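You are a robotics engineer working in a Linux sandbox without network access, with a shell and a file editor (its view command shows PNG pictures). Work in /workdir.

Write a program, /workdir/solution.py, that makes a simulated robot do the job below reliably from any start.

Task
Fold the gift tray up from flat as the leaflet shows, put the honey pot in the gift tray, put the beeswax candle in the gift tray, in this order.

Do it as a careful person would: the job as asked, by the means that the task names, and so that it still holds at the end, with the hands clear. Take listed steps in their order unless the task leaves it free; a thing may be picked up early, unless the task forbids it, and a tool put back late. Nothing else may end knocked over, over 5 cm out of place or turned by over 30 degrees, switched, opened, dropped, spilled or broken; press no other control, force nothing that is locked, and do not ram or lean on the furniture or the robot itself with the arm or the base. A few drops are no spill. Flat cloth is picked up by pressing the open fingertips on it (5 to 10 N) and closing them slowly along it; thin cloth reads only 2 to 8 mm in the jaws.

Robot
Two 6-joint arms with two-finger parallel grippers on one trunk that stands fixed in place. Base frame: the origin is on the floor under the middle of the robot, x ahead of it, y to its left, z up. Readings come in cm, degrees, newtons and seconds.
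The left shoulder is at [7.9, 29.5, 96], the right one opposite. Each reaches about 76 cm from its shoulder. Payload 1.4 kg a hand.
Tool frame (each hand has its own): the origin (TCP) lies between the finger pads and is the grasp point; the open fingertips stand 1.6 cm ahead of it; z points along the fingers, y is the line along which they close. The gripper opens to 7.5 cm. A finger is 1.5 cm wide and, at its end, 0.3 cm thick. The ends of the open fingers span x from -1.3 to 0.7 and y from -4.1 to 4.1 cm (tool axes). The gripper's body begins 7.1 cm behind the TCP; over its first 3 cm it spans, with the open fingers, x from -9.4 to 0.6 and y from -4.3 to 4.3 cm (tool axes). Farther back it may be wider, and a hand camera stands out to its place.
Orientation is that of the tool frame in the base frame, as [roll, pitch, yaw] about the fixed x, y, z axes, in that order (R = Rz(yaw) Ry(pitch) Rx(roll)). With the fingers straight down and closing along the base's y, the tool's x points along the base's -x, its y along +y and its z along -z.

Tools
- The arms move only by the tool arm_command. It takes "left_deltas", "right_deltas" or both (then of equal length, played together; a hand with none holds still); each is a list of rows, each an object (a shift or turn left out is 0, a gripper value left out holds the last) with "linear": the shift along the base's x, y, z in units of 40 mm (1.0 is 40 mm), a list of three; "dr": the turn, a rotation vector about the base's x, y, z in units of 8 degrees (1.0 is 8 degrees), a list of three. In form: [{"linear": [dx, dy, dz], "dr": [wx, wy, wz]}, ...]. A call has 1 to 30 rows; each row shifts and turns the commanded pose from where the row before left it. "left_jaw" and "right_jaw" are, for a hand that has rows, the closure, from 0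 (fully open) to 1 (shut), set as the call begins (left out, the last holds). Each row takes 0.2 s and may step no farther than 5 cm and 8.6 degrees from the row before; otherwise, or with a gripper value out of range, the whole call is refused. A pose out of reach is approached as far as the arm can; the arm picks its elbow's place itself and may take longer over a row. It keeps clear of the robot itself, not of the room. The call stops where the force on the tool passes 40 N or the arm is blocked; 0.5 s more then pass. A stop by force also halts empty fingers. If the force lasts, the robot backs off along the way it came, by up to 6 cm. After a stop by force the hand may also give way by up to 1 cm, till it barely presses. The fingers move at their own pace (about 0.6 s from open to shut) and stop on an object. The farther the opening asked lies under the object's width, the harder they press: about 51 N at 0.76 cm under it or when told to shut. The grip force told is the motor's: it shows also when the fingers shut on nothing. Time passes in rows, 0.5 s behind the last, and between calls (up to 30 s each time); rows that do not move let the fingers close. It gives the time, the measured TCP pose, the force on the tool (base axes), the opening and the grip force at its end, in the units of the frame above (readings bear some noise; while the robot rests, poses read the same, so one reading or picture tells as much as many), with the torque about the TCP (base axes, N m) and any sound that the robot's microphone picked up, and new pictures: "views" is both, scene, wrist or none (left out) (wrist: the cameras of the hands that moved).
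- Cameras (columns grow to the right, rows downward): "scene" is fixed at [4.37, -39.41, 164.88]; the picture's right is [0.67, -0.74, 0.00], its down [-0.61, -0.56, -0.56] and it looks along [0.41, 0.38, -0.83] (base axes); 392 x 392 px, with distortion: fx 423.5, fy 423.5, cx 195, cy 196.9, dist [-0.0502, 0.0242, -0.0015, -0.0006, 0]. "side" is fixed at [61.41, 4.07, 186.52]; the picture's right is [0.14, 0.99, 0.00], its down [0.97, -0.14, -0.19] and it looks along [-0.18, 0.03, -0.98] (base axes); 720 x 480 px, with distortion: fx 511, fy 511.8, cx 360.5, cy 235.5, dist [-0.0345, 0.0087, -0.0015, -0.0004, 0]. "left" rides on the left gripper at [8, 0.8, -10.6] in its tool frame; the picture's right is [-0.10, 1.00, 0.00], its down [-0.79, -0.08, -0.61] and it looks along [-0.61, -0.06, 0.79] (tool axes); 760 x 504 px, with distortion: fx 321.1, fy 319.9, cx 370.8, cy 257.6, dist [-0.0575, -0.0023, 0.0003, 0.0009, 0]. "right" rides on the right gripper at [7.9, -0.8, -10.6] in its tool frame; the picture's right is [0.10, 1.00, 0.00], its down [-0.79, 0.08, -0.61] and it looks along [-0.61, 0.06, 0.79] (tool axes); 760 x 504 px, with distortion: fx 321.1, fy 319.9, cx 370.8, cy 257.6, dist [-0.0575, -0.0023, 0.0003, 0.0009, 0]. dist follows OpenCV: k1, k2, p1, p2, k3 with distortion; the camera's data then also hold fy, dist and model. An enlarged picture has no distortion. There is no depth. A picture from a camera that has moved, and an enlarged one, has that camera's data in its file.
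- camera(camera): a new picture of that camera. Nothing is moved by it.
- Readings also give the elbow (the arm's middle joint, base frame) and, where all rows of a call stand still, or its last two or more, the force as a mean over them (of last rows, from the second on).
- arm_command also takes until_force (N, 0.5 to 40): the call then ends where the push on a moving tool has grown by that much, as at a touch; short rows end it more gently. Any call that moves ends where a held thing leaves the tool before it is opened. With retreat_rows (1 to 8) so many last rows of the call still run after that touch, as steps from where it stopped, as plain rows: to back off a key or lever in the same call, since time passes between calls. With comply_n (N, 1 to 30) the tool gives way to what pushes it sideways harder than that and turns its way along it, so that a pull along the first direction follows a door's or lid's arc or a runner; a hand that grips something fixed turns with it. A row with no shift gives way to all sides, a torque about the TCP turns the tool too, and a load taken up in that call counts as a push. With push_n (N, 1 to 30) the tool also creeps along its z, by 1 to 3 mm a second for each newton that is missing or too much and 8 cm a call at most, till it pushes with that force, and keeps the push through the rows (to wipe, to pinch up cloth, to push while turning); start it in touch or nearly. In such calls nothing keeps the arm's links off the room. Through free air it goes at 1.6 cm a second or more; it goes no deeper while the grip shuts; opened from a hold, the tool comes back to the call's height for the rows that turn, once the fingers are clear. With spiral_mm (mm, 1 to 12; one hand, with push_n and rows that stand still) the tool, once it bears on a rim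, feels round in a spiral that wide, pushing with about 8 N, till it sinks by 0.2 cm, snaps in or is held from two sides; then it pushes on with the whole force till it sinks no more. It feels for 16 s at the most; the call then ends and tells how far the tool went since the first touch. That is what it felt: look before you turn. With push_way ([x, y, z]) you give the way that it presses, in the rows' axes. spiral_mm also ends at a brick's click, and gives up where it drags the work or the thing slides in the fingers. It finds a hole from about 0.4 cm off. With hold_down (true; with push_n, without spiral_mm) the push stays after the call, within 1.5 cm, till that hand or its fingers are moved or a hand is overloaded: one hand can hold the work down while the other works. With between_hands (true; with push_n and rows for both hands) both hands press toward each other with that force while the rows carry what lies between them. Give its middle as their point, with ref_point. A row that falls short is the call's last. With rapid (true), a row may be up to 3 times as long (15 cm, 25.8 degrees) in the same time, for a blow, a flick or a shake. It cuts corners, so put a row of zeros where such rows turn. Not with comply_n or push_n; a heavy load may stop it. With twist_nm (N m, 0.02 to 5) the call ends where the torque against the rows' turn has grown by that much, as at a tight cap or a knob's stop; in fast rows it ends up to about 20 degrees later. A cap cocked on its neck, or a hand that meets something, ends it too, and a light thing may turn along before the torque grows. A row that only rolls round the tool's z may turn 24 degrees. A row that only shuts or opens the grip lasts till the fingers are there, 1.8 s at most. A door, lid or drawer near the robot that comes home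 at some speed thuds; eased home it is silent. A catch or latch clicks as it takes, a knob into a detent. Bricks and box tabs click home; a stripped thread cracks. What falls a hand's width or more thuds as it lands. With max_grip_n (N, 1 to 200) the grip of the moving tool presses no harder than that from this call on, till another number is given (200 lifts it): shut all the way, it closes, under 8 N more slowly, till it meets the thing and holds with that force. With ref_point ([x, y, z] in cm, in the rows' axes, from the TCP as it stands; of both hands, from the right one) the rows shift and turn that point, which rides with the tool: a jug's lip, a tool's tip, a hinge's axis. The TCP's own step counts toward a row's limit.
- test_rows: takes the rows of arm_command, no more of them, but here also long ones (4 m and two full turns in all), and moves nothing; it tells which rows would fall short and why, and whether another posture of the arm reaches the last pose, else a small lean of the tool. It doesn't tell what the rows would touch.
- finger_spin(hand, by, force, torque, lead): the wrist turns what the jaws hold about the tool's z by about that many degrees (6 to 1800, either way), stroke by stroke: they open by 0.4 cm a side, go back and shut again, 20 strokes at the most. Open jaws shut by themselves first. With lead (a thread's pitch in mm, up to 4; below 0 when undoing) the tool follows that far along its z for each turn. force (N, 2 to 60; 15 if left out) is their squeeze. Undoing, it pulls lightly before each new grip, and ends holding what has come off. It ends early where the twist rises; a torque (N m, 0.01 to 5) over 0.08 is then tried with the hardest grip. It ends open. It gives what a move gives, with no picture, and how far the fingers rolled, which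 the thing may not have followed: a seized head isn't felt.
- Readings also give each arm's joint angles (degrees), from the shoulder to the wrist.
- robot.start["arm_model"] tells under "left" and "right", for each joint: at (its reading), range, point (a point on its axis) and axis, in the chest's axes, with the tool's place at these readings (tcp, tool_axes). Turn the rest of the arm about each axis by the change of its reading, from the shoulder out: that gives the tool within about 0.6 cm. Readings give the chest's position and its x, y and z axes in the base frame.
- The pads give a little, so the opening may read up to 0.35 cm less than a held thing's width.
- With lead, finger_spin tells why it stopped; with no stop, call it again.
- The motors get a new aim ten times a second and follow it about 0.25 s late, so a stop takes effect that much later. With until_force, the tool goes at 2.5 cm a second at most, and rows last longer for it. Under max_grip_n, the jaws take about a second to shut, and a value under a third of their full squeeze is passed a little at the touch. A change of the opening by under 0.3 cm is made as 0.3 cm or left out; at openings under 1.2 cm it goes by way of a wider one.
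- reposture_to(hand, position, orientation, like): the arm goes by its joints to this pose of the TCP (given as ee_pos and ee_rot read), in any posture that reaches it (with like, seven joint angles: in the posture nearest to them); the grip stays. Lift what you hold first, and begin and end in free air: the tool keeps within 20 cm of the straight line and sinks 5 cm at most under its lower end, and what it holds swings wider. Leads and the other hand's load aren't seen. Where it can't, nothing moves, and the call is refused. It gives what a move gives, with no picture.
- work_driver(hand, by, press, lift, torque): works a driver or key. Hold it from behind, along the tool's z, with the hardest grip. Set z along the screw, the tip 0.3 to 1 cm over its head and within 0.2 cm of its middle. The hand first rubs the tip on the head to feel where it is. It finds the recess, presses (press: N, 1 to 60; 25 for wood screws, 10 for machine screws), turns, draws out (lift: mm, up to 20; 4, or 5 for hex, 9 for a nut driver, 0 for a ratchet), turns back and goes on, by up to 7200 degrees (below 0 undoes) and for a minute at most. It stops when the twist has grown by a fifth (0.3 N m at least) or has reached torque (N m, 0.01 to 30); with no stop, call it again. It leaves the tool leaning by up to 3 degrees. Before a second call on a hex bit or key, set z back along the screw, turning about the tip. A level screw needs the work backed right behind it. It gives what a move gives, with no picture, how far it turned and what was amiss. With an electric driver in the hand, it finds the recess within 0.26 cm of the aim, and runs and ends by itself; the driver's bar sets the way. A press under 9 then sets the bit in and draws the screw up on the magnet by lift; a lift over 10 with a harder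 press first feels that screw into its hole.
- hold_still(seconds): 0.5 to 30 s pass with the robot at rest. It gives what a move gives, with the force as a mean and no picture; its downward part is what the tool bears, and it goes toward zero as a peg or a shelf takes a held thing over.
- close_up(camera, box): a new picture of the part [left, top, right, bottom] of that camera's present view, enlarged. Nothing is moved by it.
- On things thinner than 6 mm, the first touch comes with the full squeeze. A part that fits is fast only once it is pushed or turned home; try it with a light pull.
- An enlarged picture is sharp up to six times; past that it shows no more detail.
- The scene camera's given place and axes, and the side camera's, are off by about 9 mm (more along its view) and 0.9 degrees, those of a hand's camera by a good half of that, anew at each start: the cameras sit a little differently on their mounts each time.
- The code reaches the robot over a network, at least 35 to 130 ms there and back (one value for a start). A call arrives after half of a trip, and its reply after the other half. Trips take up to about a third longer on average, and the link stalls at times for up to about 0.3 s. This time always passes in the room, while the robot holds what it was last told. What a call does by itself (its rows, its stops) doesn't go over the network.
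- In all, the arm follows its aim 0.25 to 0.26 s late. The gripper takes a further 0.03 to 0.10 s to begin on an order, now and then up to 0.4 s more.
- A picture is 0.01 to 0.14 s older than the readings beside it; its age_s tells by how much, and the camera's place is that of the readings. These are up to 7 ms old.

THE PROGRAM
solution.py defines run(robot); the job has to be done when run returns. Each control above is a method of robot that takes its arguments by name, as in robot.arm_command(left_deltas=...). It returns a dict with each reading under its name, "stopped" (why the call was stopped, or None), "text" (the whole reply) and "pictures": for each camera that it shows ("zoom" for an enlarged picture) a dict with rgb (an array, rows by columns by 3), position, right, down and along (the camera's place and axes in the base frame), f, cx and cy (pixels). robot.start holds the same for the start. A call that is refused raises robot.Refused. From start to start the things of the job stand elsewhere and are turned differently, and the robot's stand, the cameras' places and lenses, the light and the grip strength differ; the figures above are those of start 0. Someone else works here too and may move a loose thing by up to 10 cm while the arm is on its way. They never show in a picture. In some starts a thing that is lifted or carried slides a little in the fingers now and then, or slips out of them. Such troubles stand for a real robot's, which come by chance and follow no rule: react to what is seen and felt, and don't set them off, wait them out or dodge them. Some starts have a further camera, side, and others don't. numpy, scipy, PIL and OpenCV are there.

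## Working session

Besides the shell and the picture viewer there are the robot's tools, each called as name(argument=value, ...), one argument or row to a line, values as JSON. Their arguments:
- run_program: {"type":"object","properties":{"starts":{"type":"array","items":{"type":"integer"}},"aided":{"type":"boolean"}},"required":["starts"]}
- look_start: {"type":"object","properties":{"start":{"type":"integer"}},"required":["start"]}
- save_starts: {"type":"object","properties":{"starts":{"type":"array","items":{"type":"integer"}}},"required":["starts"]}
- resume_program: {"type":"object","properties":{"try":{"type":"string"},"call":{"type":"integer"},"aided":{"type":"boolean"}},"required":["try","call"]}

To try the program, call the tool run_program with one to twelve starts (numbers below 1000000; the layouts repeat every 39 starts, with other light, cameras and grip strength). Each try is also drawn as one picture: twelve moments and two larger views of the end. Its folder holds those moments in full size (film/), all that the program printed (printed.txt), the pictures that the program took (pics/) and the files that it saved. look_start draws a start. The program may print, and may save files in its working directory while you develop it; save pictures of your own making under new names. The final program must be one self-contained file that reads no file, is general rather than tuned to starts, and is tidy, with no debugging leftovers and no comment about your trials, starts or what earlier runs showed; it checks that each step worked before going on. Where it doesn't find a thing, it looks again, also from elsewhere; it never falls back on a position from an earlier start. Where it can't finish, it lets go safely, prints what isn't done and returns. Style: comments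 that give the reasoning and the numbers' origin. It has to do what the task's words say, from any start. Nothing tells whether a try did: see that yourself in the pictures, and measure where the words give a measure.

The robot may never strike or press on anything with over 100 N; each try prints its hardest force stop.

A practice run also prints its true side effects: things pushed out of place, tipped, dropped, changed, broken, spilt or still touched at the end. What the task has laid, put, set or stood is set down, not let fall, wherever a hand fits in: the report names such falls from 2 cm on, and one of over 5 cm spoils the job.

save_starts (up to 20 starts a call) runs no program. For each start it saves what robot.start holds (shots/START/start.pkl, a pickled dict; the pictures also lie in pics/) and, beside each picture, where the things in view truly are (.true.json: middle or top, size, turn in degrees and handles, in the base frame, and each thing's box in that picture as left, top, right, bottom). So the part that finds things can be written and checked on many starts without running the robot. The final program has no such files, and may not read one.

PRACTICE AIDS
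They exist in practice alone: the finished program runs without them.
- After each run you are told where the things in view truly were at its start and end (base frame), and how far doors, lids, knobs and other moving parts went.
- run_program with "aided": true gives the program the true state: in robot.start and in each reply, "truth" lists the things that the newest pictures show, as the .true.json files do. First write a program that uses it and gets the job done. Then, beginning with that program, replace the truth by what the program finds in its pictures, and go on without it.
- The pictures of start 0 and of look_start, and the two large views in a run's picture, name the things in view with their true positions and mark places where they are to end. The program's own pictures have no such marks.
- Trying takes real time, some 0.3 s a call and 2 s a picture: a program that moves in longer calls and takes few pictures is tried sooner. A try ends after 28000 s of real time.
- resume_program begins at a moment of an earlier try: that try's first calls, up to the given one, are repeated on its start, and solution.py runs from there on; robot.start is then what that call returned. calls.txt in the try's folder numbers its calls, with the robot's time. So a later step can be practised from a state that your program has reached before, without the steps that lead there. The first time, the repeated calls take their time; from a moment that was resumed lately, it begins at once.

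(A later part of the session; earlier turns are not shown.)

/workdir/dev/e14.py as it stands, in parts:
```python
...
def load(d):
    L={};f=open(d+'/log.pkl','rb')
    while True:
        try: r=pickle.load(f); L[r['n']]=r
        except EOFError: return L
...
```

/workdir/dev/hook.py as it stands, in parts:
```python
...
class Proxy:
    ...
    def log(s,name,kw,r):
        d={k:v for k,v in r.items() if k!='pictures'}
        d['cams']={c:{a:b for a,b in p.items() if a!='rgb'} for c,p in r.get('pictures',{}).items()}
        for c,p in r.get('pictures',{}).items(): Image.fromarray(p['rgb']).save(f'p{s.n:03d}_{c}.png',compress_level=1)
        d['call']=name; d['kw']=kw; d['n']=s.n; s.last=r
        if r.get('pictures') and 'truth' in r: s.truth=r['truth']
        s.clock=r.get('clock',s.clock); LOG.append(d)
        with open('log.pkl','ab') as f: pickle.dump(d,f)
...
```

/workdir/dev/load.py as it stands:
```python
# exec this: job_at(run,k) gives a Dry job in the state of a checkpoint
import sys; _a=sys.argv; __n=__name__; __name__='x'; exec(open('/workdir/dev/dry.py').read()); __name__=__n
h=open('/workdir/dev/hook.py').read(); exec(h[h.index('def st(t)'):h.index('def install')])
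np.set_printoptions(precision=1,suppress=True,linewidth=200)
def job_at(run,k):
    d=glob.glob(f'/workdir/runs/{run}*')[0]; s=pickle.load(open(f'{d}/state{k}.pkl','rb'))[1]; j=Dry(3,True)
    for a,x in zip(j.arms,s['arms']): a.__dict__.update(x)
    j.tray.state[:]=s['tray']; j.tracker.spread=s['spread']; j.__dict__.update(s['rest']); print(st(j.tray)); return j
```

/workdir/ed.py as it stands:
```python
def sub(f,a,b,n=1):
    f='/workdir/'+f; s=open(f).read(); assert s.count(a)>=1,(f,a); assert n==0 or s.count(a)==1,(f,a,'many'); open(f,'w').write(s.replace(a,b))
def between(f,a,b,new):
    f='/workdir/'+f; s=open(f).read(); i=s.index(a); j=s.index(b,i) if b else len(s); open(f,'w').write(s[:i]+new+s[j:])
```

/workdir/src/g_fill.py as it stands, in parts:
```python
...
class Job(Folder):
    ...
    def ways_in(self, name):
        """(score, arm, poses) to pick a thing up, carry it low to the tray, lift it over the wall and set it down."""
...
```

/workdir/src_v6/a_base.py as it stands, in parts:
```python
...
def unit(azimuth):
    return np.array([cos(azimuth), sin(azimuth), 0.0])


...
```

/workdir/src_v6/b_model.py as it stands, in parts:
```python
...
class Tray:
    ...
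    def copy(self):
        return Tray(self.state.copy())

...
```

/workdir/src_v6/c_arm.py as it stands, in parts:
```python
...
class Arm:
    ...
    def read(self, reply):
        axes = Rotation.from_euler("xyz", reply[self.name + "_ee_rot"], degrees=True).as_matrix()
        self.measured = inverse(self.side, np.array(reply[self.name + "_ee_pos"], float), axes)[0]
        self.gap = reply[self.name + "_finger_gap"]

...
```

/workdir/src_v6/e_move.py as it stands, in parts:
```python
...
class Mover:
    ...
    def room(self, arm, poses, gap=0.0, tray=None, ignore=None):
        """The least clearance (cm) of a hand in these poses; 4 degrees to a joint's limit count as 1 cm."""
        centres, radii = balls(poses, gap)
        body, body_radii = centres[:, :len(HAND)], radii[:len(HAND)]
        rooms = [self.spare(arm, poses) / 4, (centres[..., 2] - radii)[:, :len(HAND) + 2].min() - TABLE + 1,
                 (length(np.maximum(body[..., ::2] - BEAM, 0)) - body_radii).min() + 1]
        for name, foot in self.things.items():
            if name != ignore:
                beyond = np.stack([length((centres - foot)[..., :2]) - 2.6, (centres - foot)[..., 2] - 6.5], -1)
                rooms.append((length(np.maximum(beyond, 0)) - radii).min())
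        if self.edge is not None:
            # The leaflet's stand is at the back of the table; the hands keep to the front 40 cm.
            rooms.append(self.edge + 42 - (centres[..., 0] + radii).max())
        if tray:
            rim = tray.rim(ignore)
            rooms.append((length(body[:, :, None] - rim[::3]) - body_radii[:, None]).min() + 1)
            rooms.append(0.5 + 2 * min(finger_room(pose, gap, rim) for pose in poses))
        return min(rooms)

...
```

```bash
cd /workdir && cat > /tmp/scan.py <<'E'
import pickle,glob,sys,numpy as np,re
for d in sorted(glob.glob('/workdir/runs/06[24679]_*')):
    try: f=open(d+'/log.pkl','rb')
    except: continue
    out=open(d+'/out.txt').read()
    steps=[(int(m[2]),m[3]) for m in re.finditer(r'=== step (\d+) call (\d+).*\n>>> (.*)',out)]
    last={}; ev=[]; heard=[]
    try:
        while True:
            r=pickle.load(f)
            step=[s for c,s in steps if c<r['n']][-1:] 
            if r.get('heard') and 'click' not in str(r['heard']): heard.append((r['n'],r['heard'],step))
            if r['cams']:
              for t in r.get('truth') or []:
                if t['name'] in('honey pot','beeswax candle') and 'centre' in t:
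                    p=np.array(t['centre']); q=last.get(t['name'])
                    if q is not None and np.linalg.norm(p-q)>0.6 and abs(p[1])>15 and p[2]<77.4: ev.append((r['n'],t['name'][:5],np.round(p-q,1).tolist(),step))
                    last[t['name']]=p
    except EOFError: pass
    fails=re.findall(r'FAILED (.{0,50})',out)
    print(d[14:],ev,heard,fails if fails else '')
E
python3 /tmp/scan.py | cut -c1-330
```

```text
062_start16 [(526, 'beesw', [-1.2, 3.5, 0.0], ["put_in ['beeswax candle']"])] [] ['a move ended early (stopped in row 16 (right hand)', 'no posture was found to fold an ear fold_ear:1561 ', 'no posture was found to fold an ear fold_ear:1561 ', 'a move ended early (stopped in row 6 (right hand):']
062_start2 [(409, 'honey', [-9.2, 2.6, 0.0], ["put_in ['honey pot']"])] [] 
062_start22 [] [] ['no posture was found to fold an ear fold_ear:1561 ', 'no posture was found to fold an ear fold_ear:1561 ']
062_start27 [] [] ['a move ended early (left hand out of reach, approa']
062_start30 [] [] 
062_start32 [] [] 
062_start35 [] [] ["the wall's edge was not seen first_wall:1382 scoop"]
062_start36 [] [] 
064_start13 [] [] 
064_start28 [] [] ['a move ended early (stopped in row 15 (right hand)', 'a move ended early (stopped in row 2 (right hand):']
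064_start29 [(416, 'honey', [5.8, -7.5, 0.0], ["put_in ['honey pot']"])] [] ["the wall's edge was not seen first_wall:1384 scoop"]
064_start38 [] [] ['a move ended early (stopped in row 2 (left hand): ', 'no posture was found to fold an ear fold_ear:1564 ']
064_start41 [] [] ['a move ended early (right hand out of reach, appro', 'a move ended early (right hand out of reach, appro']
064_start55 [] [] 
064_start6 [] [] 
064_start61 [] [] ['a move ended early (stopped in row 10 (left hand):', 'a move ended early (stopped in row 1 (right hand):']
066_start101 [] [] ['a move ended early (stopped in row 15 (right hand)']
066_start78 [] [] ['no posture was found to roll an end roll_end:1668 ', 'no posture was found to roll an end roll_end:1668 ']
066_start79 [(391, 'honey', [6.2, 2.7, 0.0], ["put_in ['honey pot']"])] [] ['a move ended early (right hand out of reach, appro']
066_start81 [] [] ['a move ended early (left hand out of reach, approa', 'the fingers missed the card raise_end:1634 take:14', 'the fingers missed the card raise_end:1634 take:14', 'the fingers missed the card shift_tray:1477 drag:1']
066_start82 [] [] 
066_start83 [] [] ['the fingers missed the card turn_across:1471 drag:', 'no posture was found to fold an ear fold_ear:1591 ', 'no posture was found to fold an ear fold_ear:1591 ']
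066_start85 [] [] 
066_start97 [] [] 
067_start86 [] [] 
067_start87 [(375, 'beesw', [2.4, 5.4, 0.0], ["put_in ['beeswax candle']"])] [] 
067_start88 [] [] 
067_start89 [] [] 
067_start90 [] [] 
067_start92 [] [] ['no posture was found to roll an end roll_end:1670 ', 'no posture was found to roll an end roll_end:1670 ', 'no posture was found to roll an end roll_end:1670 ', 'no posture was found to roll an end roll_end:1670 ', 'no posture was found to roll an end roll_end:1670 ', 'no posture was found to roll an end roll
067_start93 [] [] 
067_start95 [] [] 
067_start96 [] [] ['a move ended early (right hand out of reach, appro']
069_start102 [] [] 
069_start103 [] [] 
069_start104 [] [] 
069_start109 [] [] 
069_start111 [] [] 
069_start112 [] [] 
069_start115 [] [] 
069_start131 [] [] 
069_start98 [] [] 
069_start99 [] [] 
```

```bash
cd /workdir && cat > dev/m1.py <<'E'
exec(open('/workdir/dev/load.py').read())
import sys
runs=sys.argv[1:]
for run in runs:
    out=open(glob.glob(f'/workdir/runs/{run}*')[0]+'/out.txt').read()
    import re
    for m in re.finditer(r"=== step (\d+) .*\n>>> put_in \['(.*)'\]",out):
        j=job_at(run,int(m[1])); name=m[2]; foot=j.things[name].copy(); res=[]
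        for az in range(0,360,45):
            j.things[name]=foot+10*unit(az)
            ways=j.ways_in(name)
            res.append('%.1f'%max([w[0] for w in ways]) if ways else 'NONE')
        print('   ',run,name,foot[:2],'edge %.0f'%j.edge,'behind %.0f'%(foot[0]-j.edge),res,flush=True)
E
(timeout 500 python3 dev/m1.py 069_start102 069_start109 069_start131 069_start104 067_start93 > /tmp/a & timeout 500 python3 dev/m1.py 069_start112 067_start90 067_start95 069_start103 066_start101 > /tmp/b; wait); grep -h behind /tmp/a /tmp/b; python3 -c "
import numpy as np
L=np.load('/workdir/layouts.npy'); np.set_printoptions(precision=0,suppress=True,linewidth=200); print(L.shape); print(L.min(0)); print(L.max(0))"
```

```text
    069_start102 honey pot [59.8 30.5] edge 33 behind 27 ['1.4', '1.8', '2.5', '2.7', '2.8', '2.8', '2.5', '1.8']
    069_start102 beeswax candle [ 55.3 -31.8] edge 33 behind 22 ['1.0', '1.8', '2.0', '2.0', '2.0', '2.0', '2.0', '1.8']
    069_start109 honey pot [57.5 33.7] edge 33 behind 24 ['2.0', '2.0', '2.6', '3.1', '3.1', '3.1', '2.6', '2.0']
    069_start109 beeswax candle [ 60.  -28.8] edge 33 behind 27 ['0.6', '1.2', '2.3', '2.3', '2.3', '2.3', '2.3', '1.5']
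    069_start131 honey pot [44.6 48.8] edge 23 behind 22 ['2.4', '2.4', '2.6', '2.6', '2.6', '2.7', '2.7', '2.7']
    069_start131 beeswax candle [ 42.7 -19.4] edge 23 behind 20 ['1.9', '2.0', '2.0', '2.0', '2.0', '1.9', '1.9', '1.9']
    069_start104 honey pot [44.7 39.1] edge 19 behind 26 ['1.5', '2.2', '2.8', '2.8', '2.8', '2.9', '2.9', '2.6']
    069_start104 beeswax candle [ 43.2 -24.6] edge 19 behind 25 ['0.9', '2.1', '2.1', '2.1', '2.1', '2.1', '2.1', '2.1']
    067_start93 honey pot [51.9 42.4] edge 27 behind 25 ['1.8', '2.4', '2.6', '2.7', '2.7', '2.7', '2.7', '2.5']
    067_start93 honey pot [55.  45.2] edge 27 behind 28 ['1.3', '1.8', '2.4', '2.7', '2.7', '2.7', '2.7', '1.8']
    067_start93 beeswax candle [ 53.  -18.2] edge 27 behind 26 ['0.9', '1.8', '2.0', '1.7', '2.0', '1.9', '1.9', '1.8']
    069_start112 honey pot [54.1 38.1] edge 33 behind 21 ['2.1', '2.5', '2.8', '2.8', '2.8', '2.9', '2.9', '2.6']
    069_start112 beeswax candle [ 59.9 -21.9] edge 33 behind 27 ['-0.4', '0.8', '2.1', '2.1', '2.1', '2.1', '2.0', '0.9']
    067_start90 honey pot [49.8 31.1] edge 29 behind 20 ['2.4', '2.9', '2.9', '2.9', '2.9', '2.9', '2.9', '2.9']
    067_start90 beeswax candle [ 57.7 -29.1] edge 29 behind 29 ['NONE', '1.0', '2.3', '2.3', '2.2', '2.2', '2.2', '1.0']
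    067_start95 honey pot [53.3 38.5] edge 28 behind 25 ['1.8', '2.4', '2.6', '2.6', '2.6', '2.7', '2.7', '2.4']
    067_start95 beeswax candle [ 49.1 -18.4] edge 28 behind 21 ['1.8', '1.8', '1.9', '1.8', '1.9', '1.9', '1.9', '1.9']
    069_start103 honey pot [41.7 35.9] edge 18 behind 24 ['2.0', '2.8', '2.9', '2.9', '2.9', '2.9', '2.9', '2.9']
    069_start103 beeswax candle [ 38.7 -29.3] edge 18 behind 21 ['2.1', '2.2', '2.2', '2.2', '2.2', '2.1', '2.1', '2.1']
    066_start101 honey pot [43.1 41. ] edge 17 behind 26 ['1.9', '2.5', '2.8', '2.8', '2.8', '2.8', '2.8', '2.6']
    066_start101 beeswax candle [ 45.3 -23.7] edge 17 behind 28 ['NONE', '0.9', '2.1', '2.1', '2.1', '2.1', '2.0', '0.9']
(39, 11)
[  0.  14.  11. -12.  35.  20.  23.  19. -38.  56.  -8.]
[ 38.  34.  24.  14. 171.  32.  48.  29. -13.  70.  17.]
```

```bash
cd /workdir && python3 - <<'E'
exec(open('/workdir/ed.py').read())
sub('src/e_move.py','''            # The leaflet's stand is at the back of the table; the hands keep to the front 40 cm.
            rooms.append(self.edge + 42 - (centres[..., 0] + radii).max())
''','''            # The leaflet's stand is at the back of the table; the hands keep to the front 42 cm,
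            # or go just far enough to get round a thing that stands there.
            back = max([self.edge + 42, *(foot[0] + 7 for foot in self.things.values())])
            rooms.append(back - (centres[..., 0] + radii).max())
''')
E
timeout 300 python3 dev/m1.py 067_start90 066_start101 069_start112 | grep behind; python3 mk.py final; awk 'length>120' solution.py | wc -l; wc -l solution.py; python3 -m pyflakes solution.py 2>&1 | head; grep -nE "open\(|pickle|truth|start [0-9]|trial|debug|TODO" solution.py; cp solution.py final_v1.py
```

```text
    067_start90 honey pot [49.8 31.1] edge 29 behind 20 ['2.4', '2.9', '2.9', '2.9', '2.9', '2.9', '2.9', '2.9']
    067_start90 beeswax candle [ 57.7 -29.1] edge 29 behind 29 ['1.0', '1.0', '2.3', '2.3', '2.2', '2.2', '2.2', '1.0']
    066_start101 honey pot [43.1 41. ] edge 17 behind 26 ['2.0', '2.5', '2.8', '2.8', '2.8', '2.8', '2.8', '2.6']
    066_start101 beeswax candle [ 45.3 -23.7] edge 17 behind 28 ['0.9', '0.9', '2.1', '2.1', '2.1', '2.1', '2.0', '0.9']
    069_start112 honey pot [54.1 38.1] edge 33 behind 21 ['2.1', '2.5', '2.8', '2.8', '2.8', '2.9', '2.9', '2.6']
    069_start112 beeswax candle [ 59.9 -21.9] edge 33 behind 27 ['-0.4', '0.8', '2.1', '2.1', '2.1', '2.1', '2.0', '0.9']
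0
1931 solution.py
python3.13: No module named pyflakes
```

run_program(
  starts=[1000,1003,1006,1009,1012,1015,1018,1021,1024,1027,1030,1033],
)

```text
start 1000: the program ran to its end; ended at 808 s after 482 calls; force stops 0; side effects: none; picture: runs/070_start1000/film.png
truly, at the start (base frame, cm): gift tray middle [37.9, 3.3, 74.1], turned -122.0 degrees; honey pot middle [41.7, 35.5, 77.2], turned -75.0 degrees; gift tray inside top [38.2, 3.1, 74.3], turned -122.0 degrees; beeswax candle middle [38.7, -29.1, 76.7], turned -88.0 degrees; gift tray right inner wall middle [28.6, -11.4, 74.1], turned to -0.0 degrees (shut 90.0, open 0.0); gift tray left front ear middle [36.8, 17.0, 74.1], turned to -0.0 degrees (shut 90.0, open 0.0); gift tray right wall top middle [30.2, -8.9, 74.1], turned to -0.0 degrees (shut 90.0, open 0.0); gift tray right outer wall middle [31.7, -6.4, 74.1], turned to 0.0 degrees (shut 90.0, open 0.0); gift tray right back ear middle [38.9, -10.3, 74.1], turned to -0.0 degrees (shut 90.0, open 0.0); gift tray left outer wall middle [44.0, 13.1, 74.1], turned to 0.0 degrees (shut 90.0, open 0.0); gift tray left wall top middle [45.6, 15.6, 74.1], turned to -0.0 degrees (shut 90.0, open 0.0); gift tray front wall middle [30.8, 7.7, 74.1], turned to -0.0 degrees (shut 90.0, open 0.0); gift tray right front ear middle [25.1, -1.6, 74.1], turned to -0.0 degrees (shut 90.0, open 0.0); gift tray left inner wall middle [47.1, 18.1, 74.1], turned to -0.0 degrees (shut 90.0, open 0.0); gift tray back wall middle [44.9, -1.1, 74.1], turned to -0.0 degrees (shut 90.0, open 0.0); gift tray left back ear middle [50.6, 8.3, 74.1], turned to 0.0 degrees (shut 90.0, open 0.0)
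truly, at the end (base frame, cm): gift tray middle [38.3, 0.0, 74.1], turned -91.0 degrees; honey pot middle [38.7, 3.2, 77.5], turned -155.0 degrees; gift tray inside top [38.7, -0.1, 74.3], turned -91.0 degrees; beeswax candle middle [38.2, -3.5, 77.0], turned -87.0 degrees; gift tray right wall top middle [38.1, -8.6, 79.4], turned to 89.1 degrees (shut 90.0, open 0.0); gift tray left wall top middle [38.5, 8.5, 79.5], turned to 87.9 degrees (shut 90.0, open 0.0); gift tray right outer wall middle [38.0, -8.9, 76.8], turned to 89.5 degrees (shut 90.0, open 0.0); gift tray right inner wall middle [38.1, -8.2, 76.8], turned to 90.1 degrees (shut 90.0, open 0.0); gift tray right front ear middle [34.9, -8.5, 76.6], turned to 89.5 degrees (shut 90.0, open 0.0); gift tray left outer wall middle [38.5, 8.8, 76.8], turned to 89.5 degrees (shut 90.0, open 0.0); gift tray right back ear middle [41.3, -8.6, 76.7], turned to 89.5 degrees (shut 90.0, open 0.0); gift tray left inner wall middle [38.5, 8.1, 76.9], turned to 91.3 degrees (shut 90.0, open 0.0); gift tray left front ear middle [35.3, 8.5, 76.6], turned to 89.5 degrees (shut 90.0, open 0.0); gift tray left back ear middle [41.7, 8.4, 76.7], turned to 89.5 degrees (shut 90.0, open 0.0); gift tray front wall middle [32.6, 0.1, 76.8], turned to 90.3 degrees (shut 90.0, open 0.0); gift tray back wall middle [43.9, -0.2, 76.8], turned to 89.4 degrees (shut 90.0, open 0.0)
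truly, parts that move: gift tray right inner wall turns from 90 (shut) to 0 (open) degrees: -0 at the start, -0 to 111.4 on the way, 90.1 at the end; gift tray left front ear turns from 90 (shut) to 0 (open) degrees: -0 at the start, -59 to 156.1 on the way, 89.5 at the end; gift tray right wall top turns from 90 (shut) to 0 (open) degrees: -0 at the start, -1.7 to 99.9 on the way, 89.1 at the end; gift tray right outer wall turns from 90 (shut) to 0 (open) degrees: 0 at the start, -3.8 to 90.5 on the way, 89.5 at the end; gift tray right back ear turns from 90 (shut) to 0 (open) degrees: -0 at the start, -71.3 to 155 on the way, 89.5 at the end; gift tray left outer wall turns from 90 (shut) to 0 (open) degrees: 0 at the start, 0 to 90.6 on the way, 89.5 at the end; gift tray left wall top turns from 90 (shut) to 0 (open) degrees: -0 at the start, -0.2 to 99.8 on the way, 87.9 at the end; gift tray front wall turns from 90 (shut) to 0 (open) degrees: -0 at the start, -0 to 155.3 on the way, 90.3 at the end
first_wall: a move ended early (left hand out of reach, approached as far as the arm can)
The tray is folded, with the honey pot and the beeswax candle in it.

start 1003: the program ran to its end; ended at 856 s after 469 calls; force stops 0; side effects: none; picture: runs/070_start1003/film.png
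truly, at the start (base frame, cm): gift tray middle [49.1, 13.7, 74.1], turned -140.0 degrees; honey pot middle [59.0, 43.9, 77.2], turned -73.0 degrees; gift tray inside top [49.4, 13.4, 74.3], turned -140.0 degrees; beeswax candle middle [54.0, -13.3, 76.7], turned -117.0 degrees
truly, at the end (base frame, cm): gift tray middle [43.1, 3.5, 74.1], turned -96.0 degrees; honey pot middle [43.7, 7.9, 77.5], turned -173.0 degrees; gift tray inside top [43.5, 3.5, 74.3], turned -96.0 degrees; beeswax candle middle [43.0, -0.2, 77.0], turned -63.0 degrees; gift tray right wall top middle [42.3, -5.0, 79.5], turned to 86.2 degrees (shut 90.0, open 0.0); gift tray left wall top middle [44.0, 12.0, 79.4], turned to 90.0 degrees (shut 90.0, open 0.0); gift tray right outer wall middle [42.3, -5.3, 76.8], turned to 89.5 degrees (shut 90.0, open 0.0); gift tray right inner wall middle [42.3, -4.6, 76.9], turned to 93.1 degrees (shut 90.0, open 0.0); gift tray left outer wall middle [44.0, 12.3, 76.8], turned to 89.5 degrees (shut 90.0, open 0.0); gift tray right back ear middle [45.5, -5.3, 76.7], turned to 89.5 degrees (shut 90.0, open 0.0); gift tray left front ear middle [40.8, 12.3, 76.7], turned to 89.5 degrees (shut 90.0, open 0.0); gift tray right front ear middle [39.1, -4.6, 76.7], turned to 89.5 degrees (shut 90.0, open 0.0); gift tray left inner wall middle [43.9, 11.6, 76.8], turned to 89.3 degrees (shut 90.0, open 0.0); gift tray left back ear middle [47.2, 11.7, 76.7], turned to 89.5 degrees (shut 90.0, open 0.0); gift tray front wall middle [37.5, 4.1, 76.8], turned to 89.4 degrees (shut 90.0, open 0.0); gift tray back wall middle [48.8, 3.0, 76.8], turned to 89.4 degrees (shut 90.0, open 0.0)
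truly, parts that move: gift tray front wall turns from 90 (shut) to 0 (open) degrees: -0 at the start, -0 to 147.4 on the way, 89.4 at the end; gift tray right front ear turns from 90 (shut) to 0 (open) degrees: -0 at the start, -29.9 to 156.2 on the way, 89.5 at the end; gift tray left front ear turns from 90 (shut) to 0 (open) degrees: -0 at the start, -29.9 to 156.1 on the way, 89.5 at the end; gift tray right outer wall turns from 90 (shut) to 0 (open) degrees: 0 at the start, -4.1 to 90.5 on the way, 89.5 at the end; gift tray left outer wall turns from 90 (shut) to 0 (open) degrees: 0 at the start, 0 to 90.6 on the way, 89.5 at the end; gift tray right wall top turns from 90 (shut) to 0 (open) degrees: -0 at the start, -0 to 99.7 on the way, 86.2 at the end; gift tray left wall top turns from 90 (shut) to 0 (open) degrees: -0 at the start, -0 to 99.8 on the way, 90 at the end; gift tray right inner wall turns from 90 (shut) to 0 (open) degrees: -0 at the start, -0 to 110.5 on the way, 93.1 at the end
raise_end: the right hand cannot reach
The tray is folded, with the honey pot and the beeswax candle in it.

start 1006: the program ran to its end; ended at 728 s after 404 calls; force stops 0; side effects: none; picture: runs/070_start1006/film.png
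truly, at the start (base frame, cm): gift tray middle [51.7, 3.1, 74.1], turned 124.0 degrees; honey pot middle [56.6, 34.1, 77.2], turned -83.0 degrees; gift tray inside top [51.4, 2.8, 74.3], turned 124.0 degrees; beeswax candle middle [59.8, -27.8, 76.7], turned -66.0 degrees; gift tray right inner wall middle [42.1, 17.6, 74.1], turned to -0.0 degrees (shut 90.0, open 0.0)
truly, at the end (base frame, cm): gift tray middle [40.1, 0.6, 74.1], turned -89.0 degrees; honey pot middle [40.3, 4.7, 77.5], turned 180.0 degrees; gift tray inside top [40.5, 0.6, 74.3], turned -89.0 degrees; beeswax candle middle [40.4, -2.8, 77.0], turned -27.0 degrees; gift tray right wall top middle [40.2, -7.9, 79.5], turned to 86.2 degrees (shut 90.0, open 0.0); gift tray left wall top middle [40.0, 9.2, 79.5], turned to 85.4 degrees (shut 90.0, open 0.0); gift tray right outer wall middle [40.2, -8.2, 76.8], turned to 89.5 degrees (shut 90.0, open 0.0); gift tray left outer wall middle [40.0, 9.5, 76.8], turned to 89.5 degrees (shut 90.0, open 0.0); gift tray right inner wall middle [40.2, -7.5, 76.9], turned to 93.0 degrees (shut 90.0, open 0.0); gift tray left inner wall middle [40.0, 8.8, 76.9], turned to 93.8 degrees (shut 90.0, open 0.0); gift tray right front ear middle [37.1, -7.9, 76.6], turned to 89.5 degrees (shut 90.0, open 0.0); gift tray left front ear middle [36.8, 9.1, 76.6], turned to 89.5 degrees (shut 90.0, open 0.0); gift tray right back ear middle [43.4, -7.8, 76.7], turned to 89.5 degrees (shut 90.0, open 0.0); gift tray left back ear middle [43.2, 9.2, 76.7], turned to 89.5 degrees (shut 90.0, open 0.0); gift tray front wall middle [34.5, 0.6, 76.8], turned to 90.6 degrees (shut 90.0, open 0.0); gift tray back wall middle [45.8, 0.7, 76.8], turned to 89.4 degrees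 (shut 90.0, open 0.0)
truly, parts that move: gift tray right inner wall turns from 90 (shut) to 0 (open) degrees: -0 at the start, -0 to 110.9 on the way, 93 at the end; gift tray right wall top turns from 90 (shut) to 0 (open) degrees: -0 at the start, -0 to 99.4 on the way, 86.2 at the end; gift tray right outer wall turns from 90 (shut) to 0 (open) degrees: 0 at the start, -3.7 to 90.6 on the way, 89.5 at the end; gift tray right front ear turns from 90 (shut) to 0 (open) degrees: -0 at the start, -68.2 to 156.7 on the way, 89.5 at the end; gift tray right back ear turns from 90 (shut) to 0 (open) degrees: -0 at the start, -73.3 to 152 on the way, 89.5 at the end; gift tray left back ear turns from 90 (shut) to 0 (open) degrees: 0 at the start, -73.3 to 153.6 on the way, 89.5 at the end; gift tray back wall turns from 90 (shut) to 0 (open) degrees: -0 at the start, -0 to 159.4 on the way, 89.4 at the end; gift tray front wall turns from 90 (shut) to 0 (open) degrees: -0 at the start, -0 to 157.8 on the way, 90.6 at the end
The tray is folded, with the honey pot and the beeswax candle in it.

start 1009: the program ran to its end; ended at 782 s after 437 calls; force stops 0; side effects: none; picture: runs/070_start1009/film.png
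truly, at the start (base frame, cm): gift tray middle [44.2, 13.0, 74.1], turned -106.0 degrees; honey pot middle [54.0, 37.6, 77.2], turned -121.0 degrees; gift tray inside top [44.6, 12.9, 74.3], turned -106.0 degrees; beeswax candle middle [59.3, -21.9, 76.7], turned -63.0 degrees; gift tray left front ear middle [39.5, 25.8, 74.1], turned to -0.0 degrees (shut 90.0, open 0.0); gift tray left inner wall middle [49.1, 29.7, 74.1], turned to -0.0 degrees (shut 90.0, open 0.0); gift tray left wall top middle [48.3, 26.9, 74.1], turned to -0.0 degrees (shut 90.0, open 0.0); gift tray right inner wall middle [39.3, -3.7, 74.1], turned to -0.0 degrees (shut 90.0, open 0.0); gift tray left outer wall middle [47.5, 24.0, 74.1], turned to 0.0 degrees (shut 90.0, open 0.0)
truly, at the end (base frame, cm): gift tray middle [40.1, -0.2, 74.1], turned -92.0 degrees; honey pot middle [40.2, 3.8, 77.5], turned 160.0 degrees; gift tray inside top [40.5, -0.2, 74.3], turned -92.0 degrees; beeswax candle middle [40.1, -3.9, 77.0], turned -43.0 degrees; gift tray left wall top middle [40.3, 8.4, 79.5], turned to 86.8 degrees (shut 90.0, open 0.0); gift tray right wall top middle [39.8, -8.7, 79.5], turned to 86.5 degrees (shut 90.0, open 0.0); gift tray left outer wall middle [40.3, 8.7, 76.8], turned to 89.5 degrees (shut 90.0, open 0.0); gift tray right outer wall middle [39.8, -9.0, 76.8], turned to 89.5 degrees (shut 90.0, open 0.0); gift tray left inner wall middle [40.3, 8.0, 76.9], turned to 92.4 degrees (shut 90.0, open 0.0); gift tray right inner wall middle [39.8, -8.3, 76.9], turned to 92.7 degrees (shut 90.0, open 0.0); gift tray left front ear middle [37.2, 8.4, 76.6], turned to 89.5 degrees (shut 90.0, open 0.0); gift tray right front ear middle [36.7, -8.6, 76.6], turned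 to 89.5 degrees (shut 90.0, open 0.0); gift tray right back ear middle [43.0, -8.8, 76.7], turned to 89.5 degrees (shut 90.0, open 0.0); gift tray left back ear middle [43.5, 8.3, 76.7], turned to 89.5 degrees (shut 90.0, open 0.0); gift tray front wall middle [34.4, 0.0, 76.8], turned to 90.6 degrees (shut 90.0, open 0.0); gift tray back wall middle [45.7, -0.3, 76.8], turned to 89.4 degrees (shut 90.0, open 0.0)
truly, parts that move: gift tray left front ear turns from 90 (shut) to 0 (open) degrees: -0 at the start, -68.6 to 155.6 on the way, 89.5 at the end; gift tray left inner wall turns from 90 (shut) to 0 (open) degrees: -0 at the start, -0 to 111.4 on the way, 92.4 at the end; gift tray left wall top turns from 90 (shut) to 0 (open) degrees: -0 at the start, -0 to 100 on the way, 86.8 at the end; gift tray right inner wall turns from 90 (shut) to 0 (open) degrees: -0 at the start, -0 to 112.8 on the way, 92.7 at the end; gift tray left outer wall turns from 90 (shut) to 0 (open) degrees: 0 at the start, 0 to 90.5 on the way, 89.5 at the end; gift tray front wall turns from 90 (shut) to 0 (open) degrees: -0 at the start, -0 to 158 on the way, 90.6 at the end; gift tray left back ear turns from 90 (shut) to 0 (open) degrees: 0 at the start, -72.4 to 154.1 on the way, 89.5 at the end; gift tray back wall turns from 90 (shut) to 0 (open) degrees: -0 at the start, -0.1 to 159.1 on the way, 89.4 at the end
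The tray is folded, with the honey pot and the beeswax candle in it.

start 1012: the program ran to its end; ended at 727 s after 414 calls; force stops 0; side effects: none; picture: runs/070_start1012/film.png
truly, at the start (base frame, cm): gift tray middle [46.7, 0.9, 74.1], turned -97.0 degrees; honey pot middle [49.7, 31.0, 77.2], turned -93.0 degrees; gift tray inside top [47.1, 0.8, 74.3], turned -97.0 degrees; beeswax candle middle [53.0, -33.7, 76.7], turned -105.0 degrees; gift tray left front ear middle [39.9, 12.7, 74.1], turned to -0.0 degrees (shut 90.0, open 0.0); gift tray front wall middle [38.5, 1.9, 74.1], turned to -0.0 degrees (shut 90.0, open 0.0); gift tray left outer wall middle [48.1, 12.3, 74.1], turned to 0.0 degrees (shut 90.0, open 0.0); gift tray left wall top middle [48.5, 15.2, 74.1], turned to -0.0 degrees (shut 90.0, open 0.0); gift tray left inner wall middle [48.8, 18.1, 74.1], turned to -0.0 degrees (shut 90.0, open 0.0); gift tray right front ear middle [37.3, -9.0, 74.1], turned to -0.0 degrees (shut 90.0, open 0.0); gift tray left back ear middle [56.1, 10.8, 74.1], turned to 0.0 degrees (shut 90.0, open 0.0); gift tray back wall middle [55.0, -0.1, 74.1], turned to -0.0 degrees (shut 90.0, open 0.0); gift tray right outer wall middle [45.3, -10.6, 74.1], turned to 0.0 degrees (shut 90.0, open 0.0); gift tray right wall top middle [45.0, -13.5, 74.1], turned to -0.0 degrees (shut 90.0, open 0.0); gift tray right inner wall middle [44.6, -16.4, 74.1], turned to -0.0 degrees (shut 90.0, open 0.0); gift tray right back ear middle [53.5, -11.0, 74.1], turned to -0.0 degrees (shut 90.0, open 0.0)
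truly, at the end (base frame, cm): gift tray middle [38.4, -0.6, 74.1], turned -91.0 degrees; honey pot middle [38.6, 2.8, 77.5], turned 168.0 degrees; gift tray inside top [38.8, -0.6, 74.3], turned -91.0 degrees; beeswax candle middle [38.6, -3.7, 77.0], turned -105.0 degrees; gift tray right wall top middle [38.2, -9.1, 79.5], turned to 87.3 degrees (shut 90.0, open 0.0); gift tray left wall top middle [38.6, 8.0, 79.5], turned to 87.2 degrees (shut 90.0, open 0.0); gift tray right outer wall middle [38.2, -9.4, 76.8], turned to 89.5 degrees (shut 90.0, open 0.0); gift tray left outer wall middle [38.6, 8.3, 76.8], turned to 89.5 degrees (shut 90.0, open 0.0); gift tray right inner wall middle [38.3, -8.7, 76.9], turned to 91.9 degrees (shut 90.0, open 0.0); gift tray left inner wall middle [38.6, 7.6, 76.9], turned to 92.0 degrees (shut 90.0, open 0.0); gift tray left front ear middle [35.4, 8.0, 76.7], turned to 89.5 degrees (shut 90.0, open 0.0); gift tray right front ear middle [35.0, -9.0, 76.7], turned to 89.5 degrees (shut 90.0, open 0.0); gift tray right back ear middle [41.4, -9.1, 76.7], turned to 89.5 degrees (shut 90.0, open 0.0); gift tray left back ear middle [41.8, 7.9, 76.7], turned to 89.5 degrees (shut 90.0, open 0.0); gift tray front wall middle [32.7, -0.5, 76.8], turned to 89.4 degrees (shut 90.0, open 0.0); gift tray back wall middle [44.1, -0.7, 76.8], turned to 89.4 degrees (shut 90.0, open 0.0)
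truly, parts that move: gift tray left front ear turns from 90 (shut) to 0 (open) degrees: -0 at the start, -33.8 to 157.3 on the way, 89.5 at the end; gift tray front wall turns from 90 (shut) to 0 (open) degrees: -0 at the start, -0 to 148.3 on the way, 89.4 at the end; gift tray left outer wall turns from 90 (shut) to 0 (open) degrees: 0 at the start, 0 to 90.6 on the way, 89.5 at the end; gift tray left wall top turns from 90 (shut) to 0 (open) degrees: -0 at the start, -0 to 99.7 on the way, 87.2 at the end; gift tray left inner wall turns from 90 (shut) to 0 (open) degrees: -0 at the start, -0 to 112.5 on the way, 92 at the end; gift tray right front ear turns from 90 (shut) to 0 (open) degrees: -0 at the start, -33.8 to 156.3 on the way, 89.5 at the end; gift tray left back ear turns from 90 (shut) to 0 (open) degrees: 0 at the start, -71.2 to 154.1 on the way, 89.5 at the end; gift tray back wall turns from 90 (shut) to 0 (open) degrees: -0 at the start, -0 to 158.8 on the way, 89.4 at the end
The tray is folded, with the honey pot and the beeswax candle in it.

start 1015: the program ran to its end; ended at 738 s after 400 calls; force stops 0; side effects: none; picture: runs/070_start1015/film.png
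truly, at the start (base frame, cm): gift tray middle [45.4, 2.8, 74.1], turned -108.0 degrees; honey pot middle [44.1, 29.0, 77.2], turned -73.0 degrees; gift tray inside top [45.7, 2.7, 74.3], turned -108.0 degrees; beeswax candle middle [44.5, -34.3, 76.7], turned -90.0 degrees; gift tray front wall middle [37.4, 5.4, 74.1], turned to -0.0 degrees (shut 90.0, open 0.0); gift tray left front ear middle [40.9, 15.8, 74.1], turned to -0.0 degrees (shut 90.0, open 0.0); gift tray right inner wall middle [40.0, -13.8, 74.1], turned to -0.0 degrees (shut 90.0, open 0.0); gift tray right front ear middle [34.2, -5.1, 74.1], turned to -0.0 degrees (shut 90.0, open 0.0); gift tray right wall top middle [40.9, -11.0, 74.1], turned to -0.0 degrees (shut 90.0, open 0.0); gift tray left outer wall middle [48.9, 13.8, 74.1], turned to 0.0 degrees (shut 90.0, open 0.0); gift tray right outer wall middle [41.9, -8.1, 74.1], turned to 0.0 degrees (shut 90.0, open 0.0); gift tray left wall top middle [49.8, 16.6, 74.1], turned to -0.0 degrees (shut 90.0, open 0.0); gift tray left inner wall middle [50.7, 19.4, 74.1], turned to -0.0 degrees (shut 90.0, open 0.0); gift tray right back ear middle [49.8, -10.1, 74.1], turned to -0.0 degrees (shut 90.0, open 0.0); gift tray back wall middle [53.3, 0.3, 74.1], turned to -0.0 degrees (shut 90.0, open 0.0); gift tray left back ear middle [56.5, 10.8, 74.1], turned to 0.0 degrees (shut 90.0, open 0.0)
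truly, at the end (base frame, cm): gift tray middle [37.9, -1.0, 74.1], turned -92.0 degrees; honey pot middle [38.1, 2.3, 77.5], turned -172.0 degrees; gift tray inside top [38.3, -1.0, 74.3], turned -92.0 degrees; beeswax candle middle [37.9, -4.5, 77.0], turned -89.0 degrees; gift tray left wall top middle [38.2, 7.5, 79.4], turned to 89.6 degrees (shut 90.0, open 0.0); gift tray right wall top middle [37.6, -9.5, 79.5], turned to 87.5 degrees (shut 90.0, open 0.0); gift tray left outer wall middle [38.2, 7.9, 76.8], turned to 89.4 degrees (shut 90.0, open 0.0); gift tray left inner wall middle [38.2, 7.1, 76.8], turned to 89.7 degrees (shut 90.0, open 0.0); gift tray left front ear middle [35.0, 7.6, 76.7], turned to 89.5 degrees (shut 90.0, open 0.0); gift tray right outer wall middle [37.6, -9.8, 76.8], turned to 89.5 degrees (shut 90.0, open 0.0); gift tray right inner wall middle [37.6, -9.1, 76.9], turned to 91.7 degrees (shut 90.0, open 0.0); gift tray left back ear middle [41.4, 7.4, 76.7], turned to 89.5 degrees (shut 90.0, open 0.0); gift tray right front ear middle [34.4, -9.4, 76.7], turned to 89.5 degrees (shut 90.0, open 0.0); gift tray right back ear middle [40.8, -9.6, 76.7], turned to 89.5 degrees (shut 90.0, open 0.0); gift tray front wall middle [32.2, -0.8, 76.8], turned to 89.4 degrees (shut 90.0, open 0.0); gift tray back wall middle [43.6, -1.2, 76.8], turned to 89.4 degrees (shut 90.0, open 0.0)
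truly, parts that move: gift tray front wall turns from 90 (shut) to 0 (open) degrees: -0 at the start, -0 to 151.4 on the way, 89.4 at the end; gift tray left front ear turns from 90 (shut) to 0 (open) degrees: -0 at the start, -45.6 to 155.7 on the way, 89.5 at the end; gift tray right inner wall turns from 90 (shut) to 0 (open) degrees: -0 at the start, -0 to 112.2 on the way, 91.7 at the end; gift tray right front ear turns from 90 (shut) to 0 (open) degrees: -0 at the start, -45.6 to 156 on the way, 89.5 at the end; gift tray right wall top turns from 90 (shut) to 0 (open) degrees: -0 at the start, -0.1 to 99.9 on the way, 87.5 at the end; gift tray left outer wall turns from 90 (shut) to 0 (open) degrees: 0 at the start, 0 to 90.6 on the way, 89.4 at the end; gift tray right outer wall turns from 90 (shut) to 0 (open) degrees: 0 at the start, -4.4 to 90.5 on the way, 89.5 at the end; gift tray left wall top turns from 90 (shut) to 0 (open) degrees: -0 at the start, -0 to 99.8 on the way, 89.6 at the end
The tray is folded, with the honey pot and the beeswax candle in it.

start 1018: the program ran to its end; ended at 709 s after 398 calls; force stops 0; side effects: none; picture: runs/070_start1018/film.png
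truly, at the start (base frame, cm): gift tray middle [43.8, 6.3, 74.1], turned 67.0 degrees; honey pot middle [48.1, 33.7, 77.2], turned -61.0 degrees; gift tray inside top [43.4, 6.5, 74.3], turned 67.0 degrees; beeswax candle middle [44.6, -26.6, 76.7], turned -85.0 degrees; gift tray left back ear middle [32.0, -0.6, 74.1], turned to 0.0 degrees (shut 90.0, open 0.0); gift tray left inner wall middle [37.1, -9.7, 74.1], turned to -0.0 degrees (shut 90.0, open 0.0); gift tray left wall top middle [38.2, -7.0, 74.1], turned to -0.0 degrees (shut 90.0, open 0.0); gift tray left outer wall middle [39.3, -4.3, 74.1], turned to 0.0 degrees (shut 90.0, open 0.0); gift tray back wall middle [36.1, 9.6, 74.1], turned to -0.0 degrees (shut 90.0, open 0.0); gift tray left front ear middle [47.1, -6.9, 74.1], turned to -0.0 degrees (shut 90.0, open 0.0); gift tray front wall middle [51.5, 3.1, 74.1], turned to -0.0 degrees (shut 90.0, open 0.0); gift tray right back ear middle [40.5, 19.6, 74.1], turned to -0.0 degrees (shut 90.0, open 0.0); gift tray right outer wall middle [48.2, 16.9, 74.1], turned to 0.0 degrees (shut 90.0, open 0.0); gift tray right inner wall middle [50.5, 22.4, 74.1], turned to -0.0 degrees (shut 90.0, open 0.0)
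truly, at the end (base frame, cm): gift tray middle [38.2, -0.8, 74.1], turned 89.0 degrees; honey pot middle [38.4, 2.7, 77.5], turned -162.0 degrees; gift tray inside top [37.8, -0.8, 74.3], turned 89.0 degrees; beeswax candle middle [38.3, -4.2, 77.0], turned -85.0 degrees; gift tray left wall top middle [38.1, -9.4, 79.5], turned to 88.8 degrees (shut 90.0, open 0.0); gift tray right wall top middle [38.3, 7.7, 79.4], turned to 89.0 degrees (shut 90.0, open 0.0); gift tray left outer wall middle [38.1, -9.7, 76.8], turned to 89.5 degrees (shut 90.0, open 0.0); gift tray left inner wall middle [38.2, -9.0, 76.9], turned to 90.5 degrees (shut 90.0, open 0.0); gift tray left back ear middle [35.0, -9.3, 76.6], turned to 89.5 degrees (shut 90.0, open 0.0); gift tray right outer wall middle [38.3, 8.0, 76.8], turned to 89.5 degrees (shut 90.0, open 0.0); gift tray left front ear middle [41.4, -9.4, 76.7], turned to 89.5 degrees (shut 90.0, open 0.0); gift tray right inner wall middle [38.3, 7.3, 76.9], turned to 90.2 degrees (shut 90.0, open 0.0); gift tray right back ear middle [35.2, 7.7, 76.6], turned to 89.5 degrees (shut 90.0, open 0.0); gift tray right front ear middle [41.5, 7.6, 76.7], turned to 89.5 degrees (shut 90.0, open 0.0); gift tray back wall middle [32.6, -0.8, 76.8], turned to 90.6 degrees (shut 90.0, open 0.0); gift tray front wall middle [43.9, -0.9, 76.8], turned to 89.4 degrees (shut 90.0, open 0.0)
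truly, parts that move: gift tray left back ear turns from 90 (shut) to 0 (open) degrees: 0 at the start, -65.2 to 155.7 on the way, 89.5 at the end; gift tray left inner wall turns from 90 (shut) to 0 (open) degrees: -0 at the start, -0 to 111 on the way, 90.5 at the end; gift tray left wall top turns from 90 (shut) to 0 (open) degrees: -0 at the start, -0.2 to 99.8 on the way, 88.8 at the end; gift tray left outer wall turns from 90 (shut) to 0 (open) degrees: 0 at the start, -3.9 to 90.5 on the way, 89.5 at the end; gift tray back wall turns from 90 (shut) to 0 (open) degrees: -0 at the start, -0 to 157.1 on the way, 90.6 at the end; gift tray left front ear turns from 90 (shut) to 0 (open) degrees: -0 at the start, -72 to 153.5 on the way, 89.5 at the end; gift tray front wall turns from 90 (shut) to 0 (open) degrees: -0 at the start, -0 to 159.1 on the way, 89.4 at the end; gift tray right back ear turns from 90 (shut) to 0 (open) degrees: -0 at the start, -65.2 to 155.7 on the way, 89.5 at the end
The tray is folded, with the honey pot and the beeswax candle in it.

start 1021: the program ran to its end; ended at 741 s after 409 calls; force stops 0; side effects: none; picture: runs/070_start1021/film.png
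truly, at the start (base frame, cm): gift tray middle [43.1, 14.0, 74.1], turned -80.0 degrees; honey pot middle [50.8, 44.1, 77.2], turned -120.0 degrees; gift tray inside top [43.5, 14.0, 74.3], turned -80.0 degrees; beeswax candle middle [45.0, -20.2, 76.7], turned -82.0 degrees; gift tray left front ear middle [33.1, 23.3, 74.1], turned to -0.0 degrees (shut 90.0, open 0.0); gift tray left outer wall middle [41.1, 25.3, 74.1], turned to 0.0 degrees (shut 90.0, open 0.0); gift tray left wall top middle [40.5, 28.2, 74.1], turned to -0.0 degrees (shut 90.0, open 0.0); gift tray front wall middle [35.0, 12.5, 74.1], turned to -0.0 degrees (shut 90.0, open 0.0); gift tray left inner wall middle [40.0, 31.1, 74.1], turned to -0.0 degrees (shut 90.0, open 0.0); gift tray right front ear middle [37.1, 1.7, 74.1], turned to -0.0 degrees (shut 90.0, open 0.0); gift tray left back ear middle [49.2, 26.2, 74.1], turned to 0.0 degrees (shut 90.0, open 0.0); gift tray back wall middle [51.3, 15.5, 74.1], turned to -0.0 degrees (shut 90.0, open 0.0); gift tray right wall top middle [45.7, -0.3, 74.1], turned to -0.0 degrees (shut 90.0, open 0.0); gift tray right outer wall middle [45.2, 2.7, 74.1], turned to 0.0 degrees (shut 90.0, open 0.0); gift tray right inner wall middle [46.3, -3.2, 74.1], turned to -0.0 degrees (shut 90.0, open 0.0); gift tray right back ear middle [53.1, 4.7, 74.1], turned to -0.0 degrees (shut 90.0, open 0.0)
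truly, at the end (base frame, cm): gift tray middle [36.0, 1.5, 74.1], turned 90.0 degrees; honey pot middle [35.8, 4.9, 77.5], turned 140.0 degrees; gift tray inside top [35.6, 1.5, 74.3], turned 90.0 degrees; beeswax candle middle [35.9, -1.9, 77.0], turned -82.0 degrees; gift tray right wall top middle [36.0, 10.1, 79.4], turned to 91.4 degrees (shut 90.0, open 0.0); gift tray left wall top middle [36.0, -7.0, 79.5], turned to 87.4 degrees (shut 90.0, open 0.0); gift tray right outer wall middle [36.0, 10.4, 76.8], turned to 89.5 degrees (shut 90.0, open 0.0); gift tray right inner wall middle [36.0, 9.7, 76.8], turned to 87.8 degrees (shut 90.0, open 0.0); gift tray left outer wall middle [36.0, -7.3, 76.8], turned to 89.5 degrees (shut 90.0, open 0.0); gift tray right back ear middle [32.8, 10.1, 76.7], turned to 89.5 degrees (shut 90.0, open 0.0); gift tray left inner wall middle [36.0, -6.6, 76.9], turned to 91.9 degrees (shut 90.0, open 0.0); gift tray left back ear middle [32.8, -7.0, 76.7], turned to 89.5 degrees (shut 90.0, open 0.0); gift tray left front ear middle [39.2, -7.0, 76.7], turned to 89.5 degrees (shut 90.0, open 0.0); gift tray back wall middle [30.3, 1.5, 76.8], turned to 89.4 degrees (shut 90.0, open 0.0); gift tray front wall middle [41.7, 1.5, 76.8], turned to 89.4 degrees (shut 90.0, open 0.0); gift tray leaflet middle [73.8, 13.8, 87.3], turned -79.0 degrees
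truly, parts that move: gift tray left front ear turns from 90 (shut) to 0 (open) degrees: -0 at the start, -71.5 to 154.2 on the way, 89.5 at the end; gift tray left outer wall turns from 90 (shut) to 0 (open) degrees: 0 at the start, -4 to 90.5 on the way, 89.5 at the end; gift tray left wall top turns from 90 (shut) to 0 (open) degrees: -0 at the start, -0 to 99.9 on the way, 87.4 at the end; gift tray front wall turns from 90 (shut) to 0 (open) degrees: -0 at the start, -0 to 158.9 on the way, 89.4 at the end; gift tray left inner wall turns from 90 (shut) to 0 (open) degrees: -0 at the start, -0 to 111.7 on the way, 91.9 at the end; gift tray right front ear turns from 90 (shut) to 0 (open) degrees: -0 at the start, -71.5 to 154 on the way, 89.5 at the end; gift tray left back ear turns from 90 (shut) to 0 (open) degrees: 0 at the start, -50.5 to 156.2 on the way, 89.5 at the end; gift tray back wall turns from 90 (shut) to 0 (open) degrees: -0 at the start, -0 to 152.7 on the way, 89.4 at the end
The tray is folded, with the honey pot and the beeswax candle in it.

start 1024: the program ran to its end; ended at 690 s after 392 calls; force stops 0; side effects: none; picture: runs/070_start1024/film.png
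truly, at the start (base frame, cm): gift tray middle [46.9, 0.9, 74.1], turned -9.0 degrees; honey pot middle [54.8, 30.6, 77.2], turned -79.0 degrees; gift tray inside top [47.0, 1.3, 74.3], turned -9.0 degrees; beeswax candle middle [48.9, -35.0, 76.7], turned -116.0 degrees; gift tray left back ear middle [37.3, 10.6, 74.1], turned to 0.0 degrees (shut 90.0, open 0.0); gift tray left front ear middle [34.8, -5.5, 74.1], turned to -0.0 degrees (shut 90.0, open 0.0); gift tray left inner wall middle [29.7, 3.6, 74.1], turned to -0.0 degrees (shut 90.0, open 0.0); gift tray left wall top middle [32.6, 3.1, 74.1], turned to -0.0 degrees (shut 90.0, open 0.0); gift tray left outer wall middle [35.6, 2.6, 74.1], turned to -0.0 degrees (shut 90.0, open 0.0); gift tray front wall middle [45.6, -7.4, 74.1], turned to -0.0 degrees (shut 90.0, open 0.0); gift tray back wall middle [48.2, 9.1, 74.1], turned to -0.0 degrees (shut 90.0, open 0.0); gift tray right front ear middle [56.5, -8.9, 74.1], turned to -0.0 degrees (shut 90.0, open 0.0); gift tray right back ear middle [59.0, 7.2, 74.1], turned to -0.0 degrees (shut 90.0, open 0.0); gift tray right outer wall middle [58.3, -0.9, 74.1], turned to 0.0 degrees (shut 90.0, open 0.0); gift tray right wall top middle [61.2, -1.4, 74.1], turned to -0.0 degrees (shut 90.0, open 0.0); gift tray right inner wall middle [64.1, -1.8, 74.1], turned to -0.0 degrees (shut 90.0, open 0.0)
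truly, at the end (base frame, cm): gift tray middle [37.9, -0.9, 74.1], turned 89.0 degrees; honey pot middle [38.0, 2.3, 77.5], turned -159.0 degrees; gift tray inside top [37.5, -0.9, 74.3], turned 89.0 degrees; beeswax candle middle [37.8, -4.6, 77.0], turned -97.0 degrees; gift tray right wall top middle [37.9, 7.7, 79.4], turned to 93.4 degrees (shut 90.0, open 0.0); gift tray left wall top middle [37.8, -9.4, 79.5], turned to 86.6 degrees (shut 90.0, open 0.0); gift tray right outer wall middle [37.9, 8.0, 76.8], turned to 89.5 degrees (shut 90.0, open 0.0); gift tray right inner wall middle [37.9, 7.3, 76.8], turned to 85.8 degrees (shut 90.0, open 0.0); gift tray right back ear middle [34.8, 7.7, 76.6], turned to 89.5 degrees (shut 90.0, open 0.0); gift tray left outer wall middle [37.8, -9.7, 76.8], turned to 89.5 degrees (shut 90.0, open 0.0); gift tray left inner wall middle [37.8, -9.0, 76.9], turned to 92.6 degrees (shut 90.0, open 0.0); gift tray right front ear middle [41.1, 7.6, 76.7], turned to 89.5 degrees (shut 90.0, open 0.0); gift tray left back ear middle [34.6, -9.3, 76.6], turned to 89.5 degrees (shut 90.0, open 0.0); gift tray left front ear middle [41.0, -9.4, 76.7], turned to 89.5 degrees (shut 90.0, open 0.0); gift tray back wall middle [32.2, -0.8, 76.8], turned to 90.6 degrees (shut 90.0, open 0.0); gift tray front wall middle [43.5, -0.9, 76.8], turned to 89.4 degrees (shut 90.0, open 0.0)
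truly, parts that move: gift tray left back ear turns from 90 (shut) to 0 (open) degrees: 0 at the start, -69.1 to 156.2 on the way, 89.5 at the end; gift tray left front ear turns from 90 (shut) to 0 (open) degrees: -0 at the start, -69.1 to 153.7 on the way, 89.5 at the end; gift tray left inner wall turns from 90 (shut) to 0 (open) degrees: -0 at the start, -0 to 108.3 on the way, 92.6 at the end; gift tray left wall top turns from 90 (shut) to 0 (open) degrees: -0 at the start, -0 to 99.7 on the way, 86.6 at the end; gift tray left outer wall turns from 90 (shut) to 0 (open) degrees: -0 at the start, -3.9 to 90.5 on the way, 89.5 at the end; gift tray front wall turns from 90 (shut) to 0 (open) degrees: -0 at the start, -0 to 158.3 on the way, 89.4 at the end; gift tray back wall turns from 90 (shut) to 0 (open) degrees: -0 at the start, -0 to 158 on the way, 90.6 at the end; gift tray right front ear turns from 90 (shut) to 0 (open) degrees: -0 at the start, -69.1 to 148.9 on the way, 89.5 at the end
The tray is folded, with the honey pot and the beeswax candle in it.
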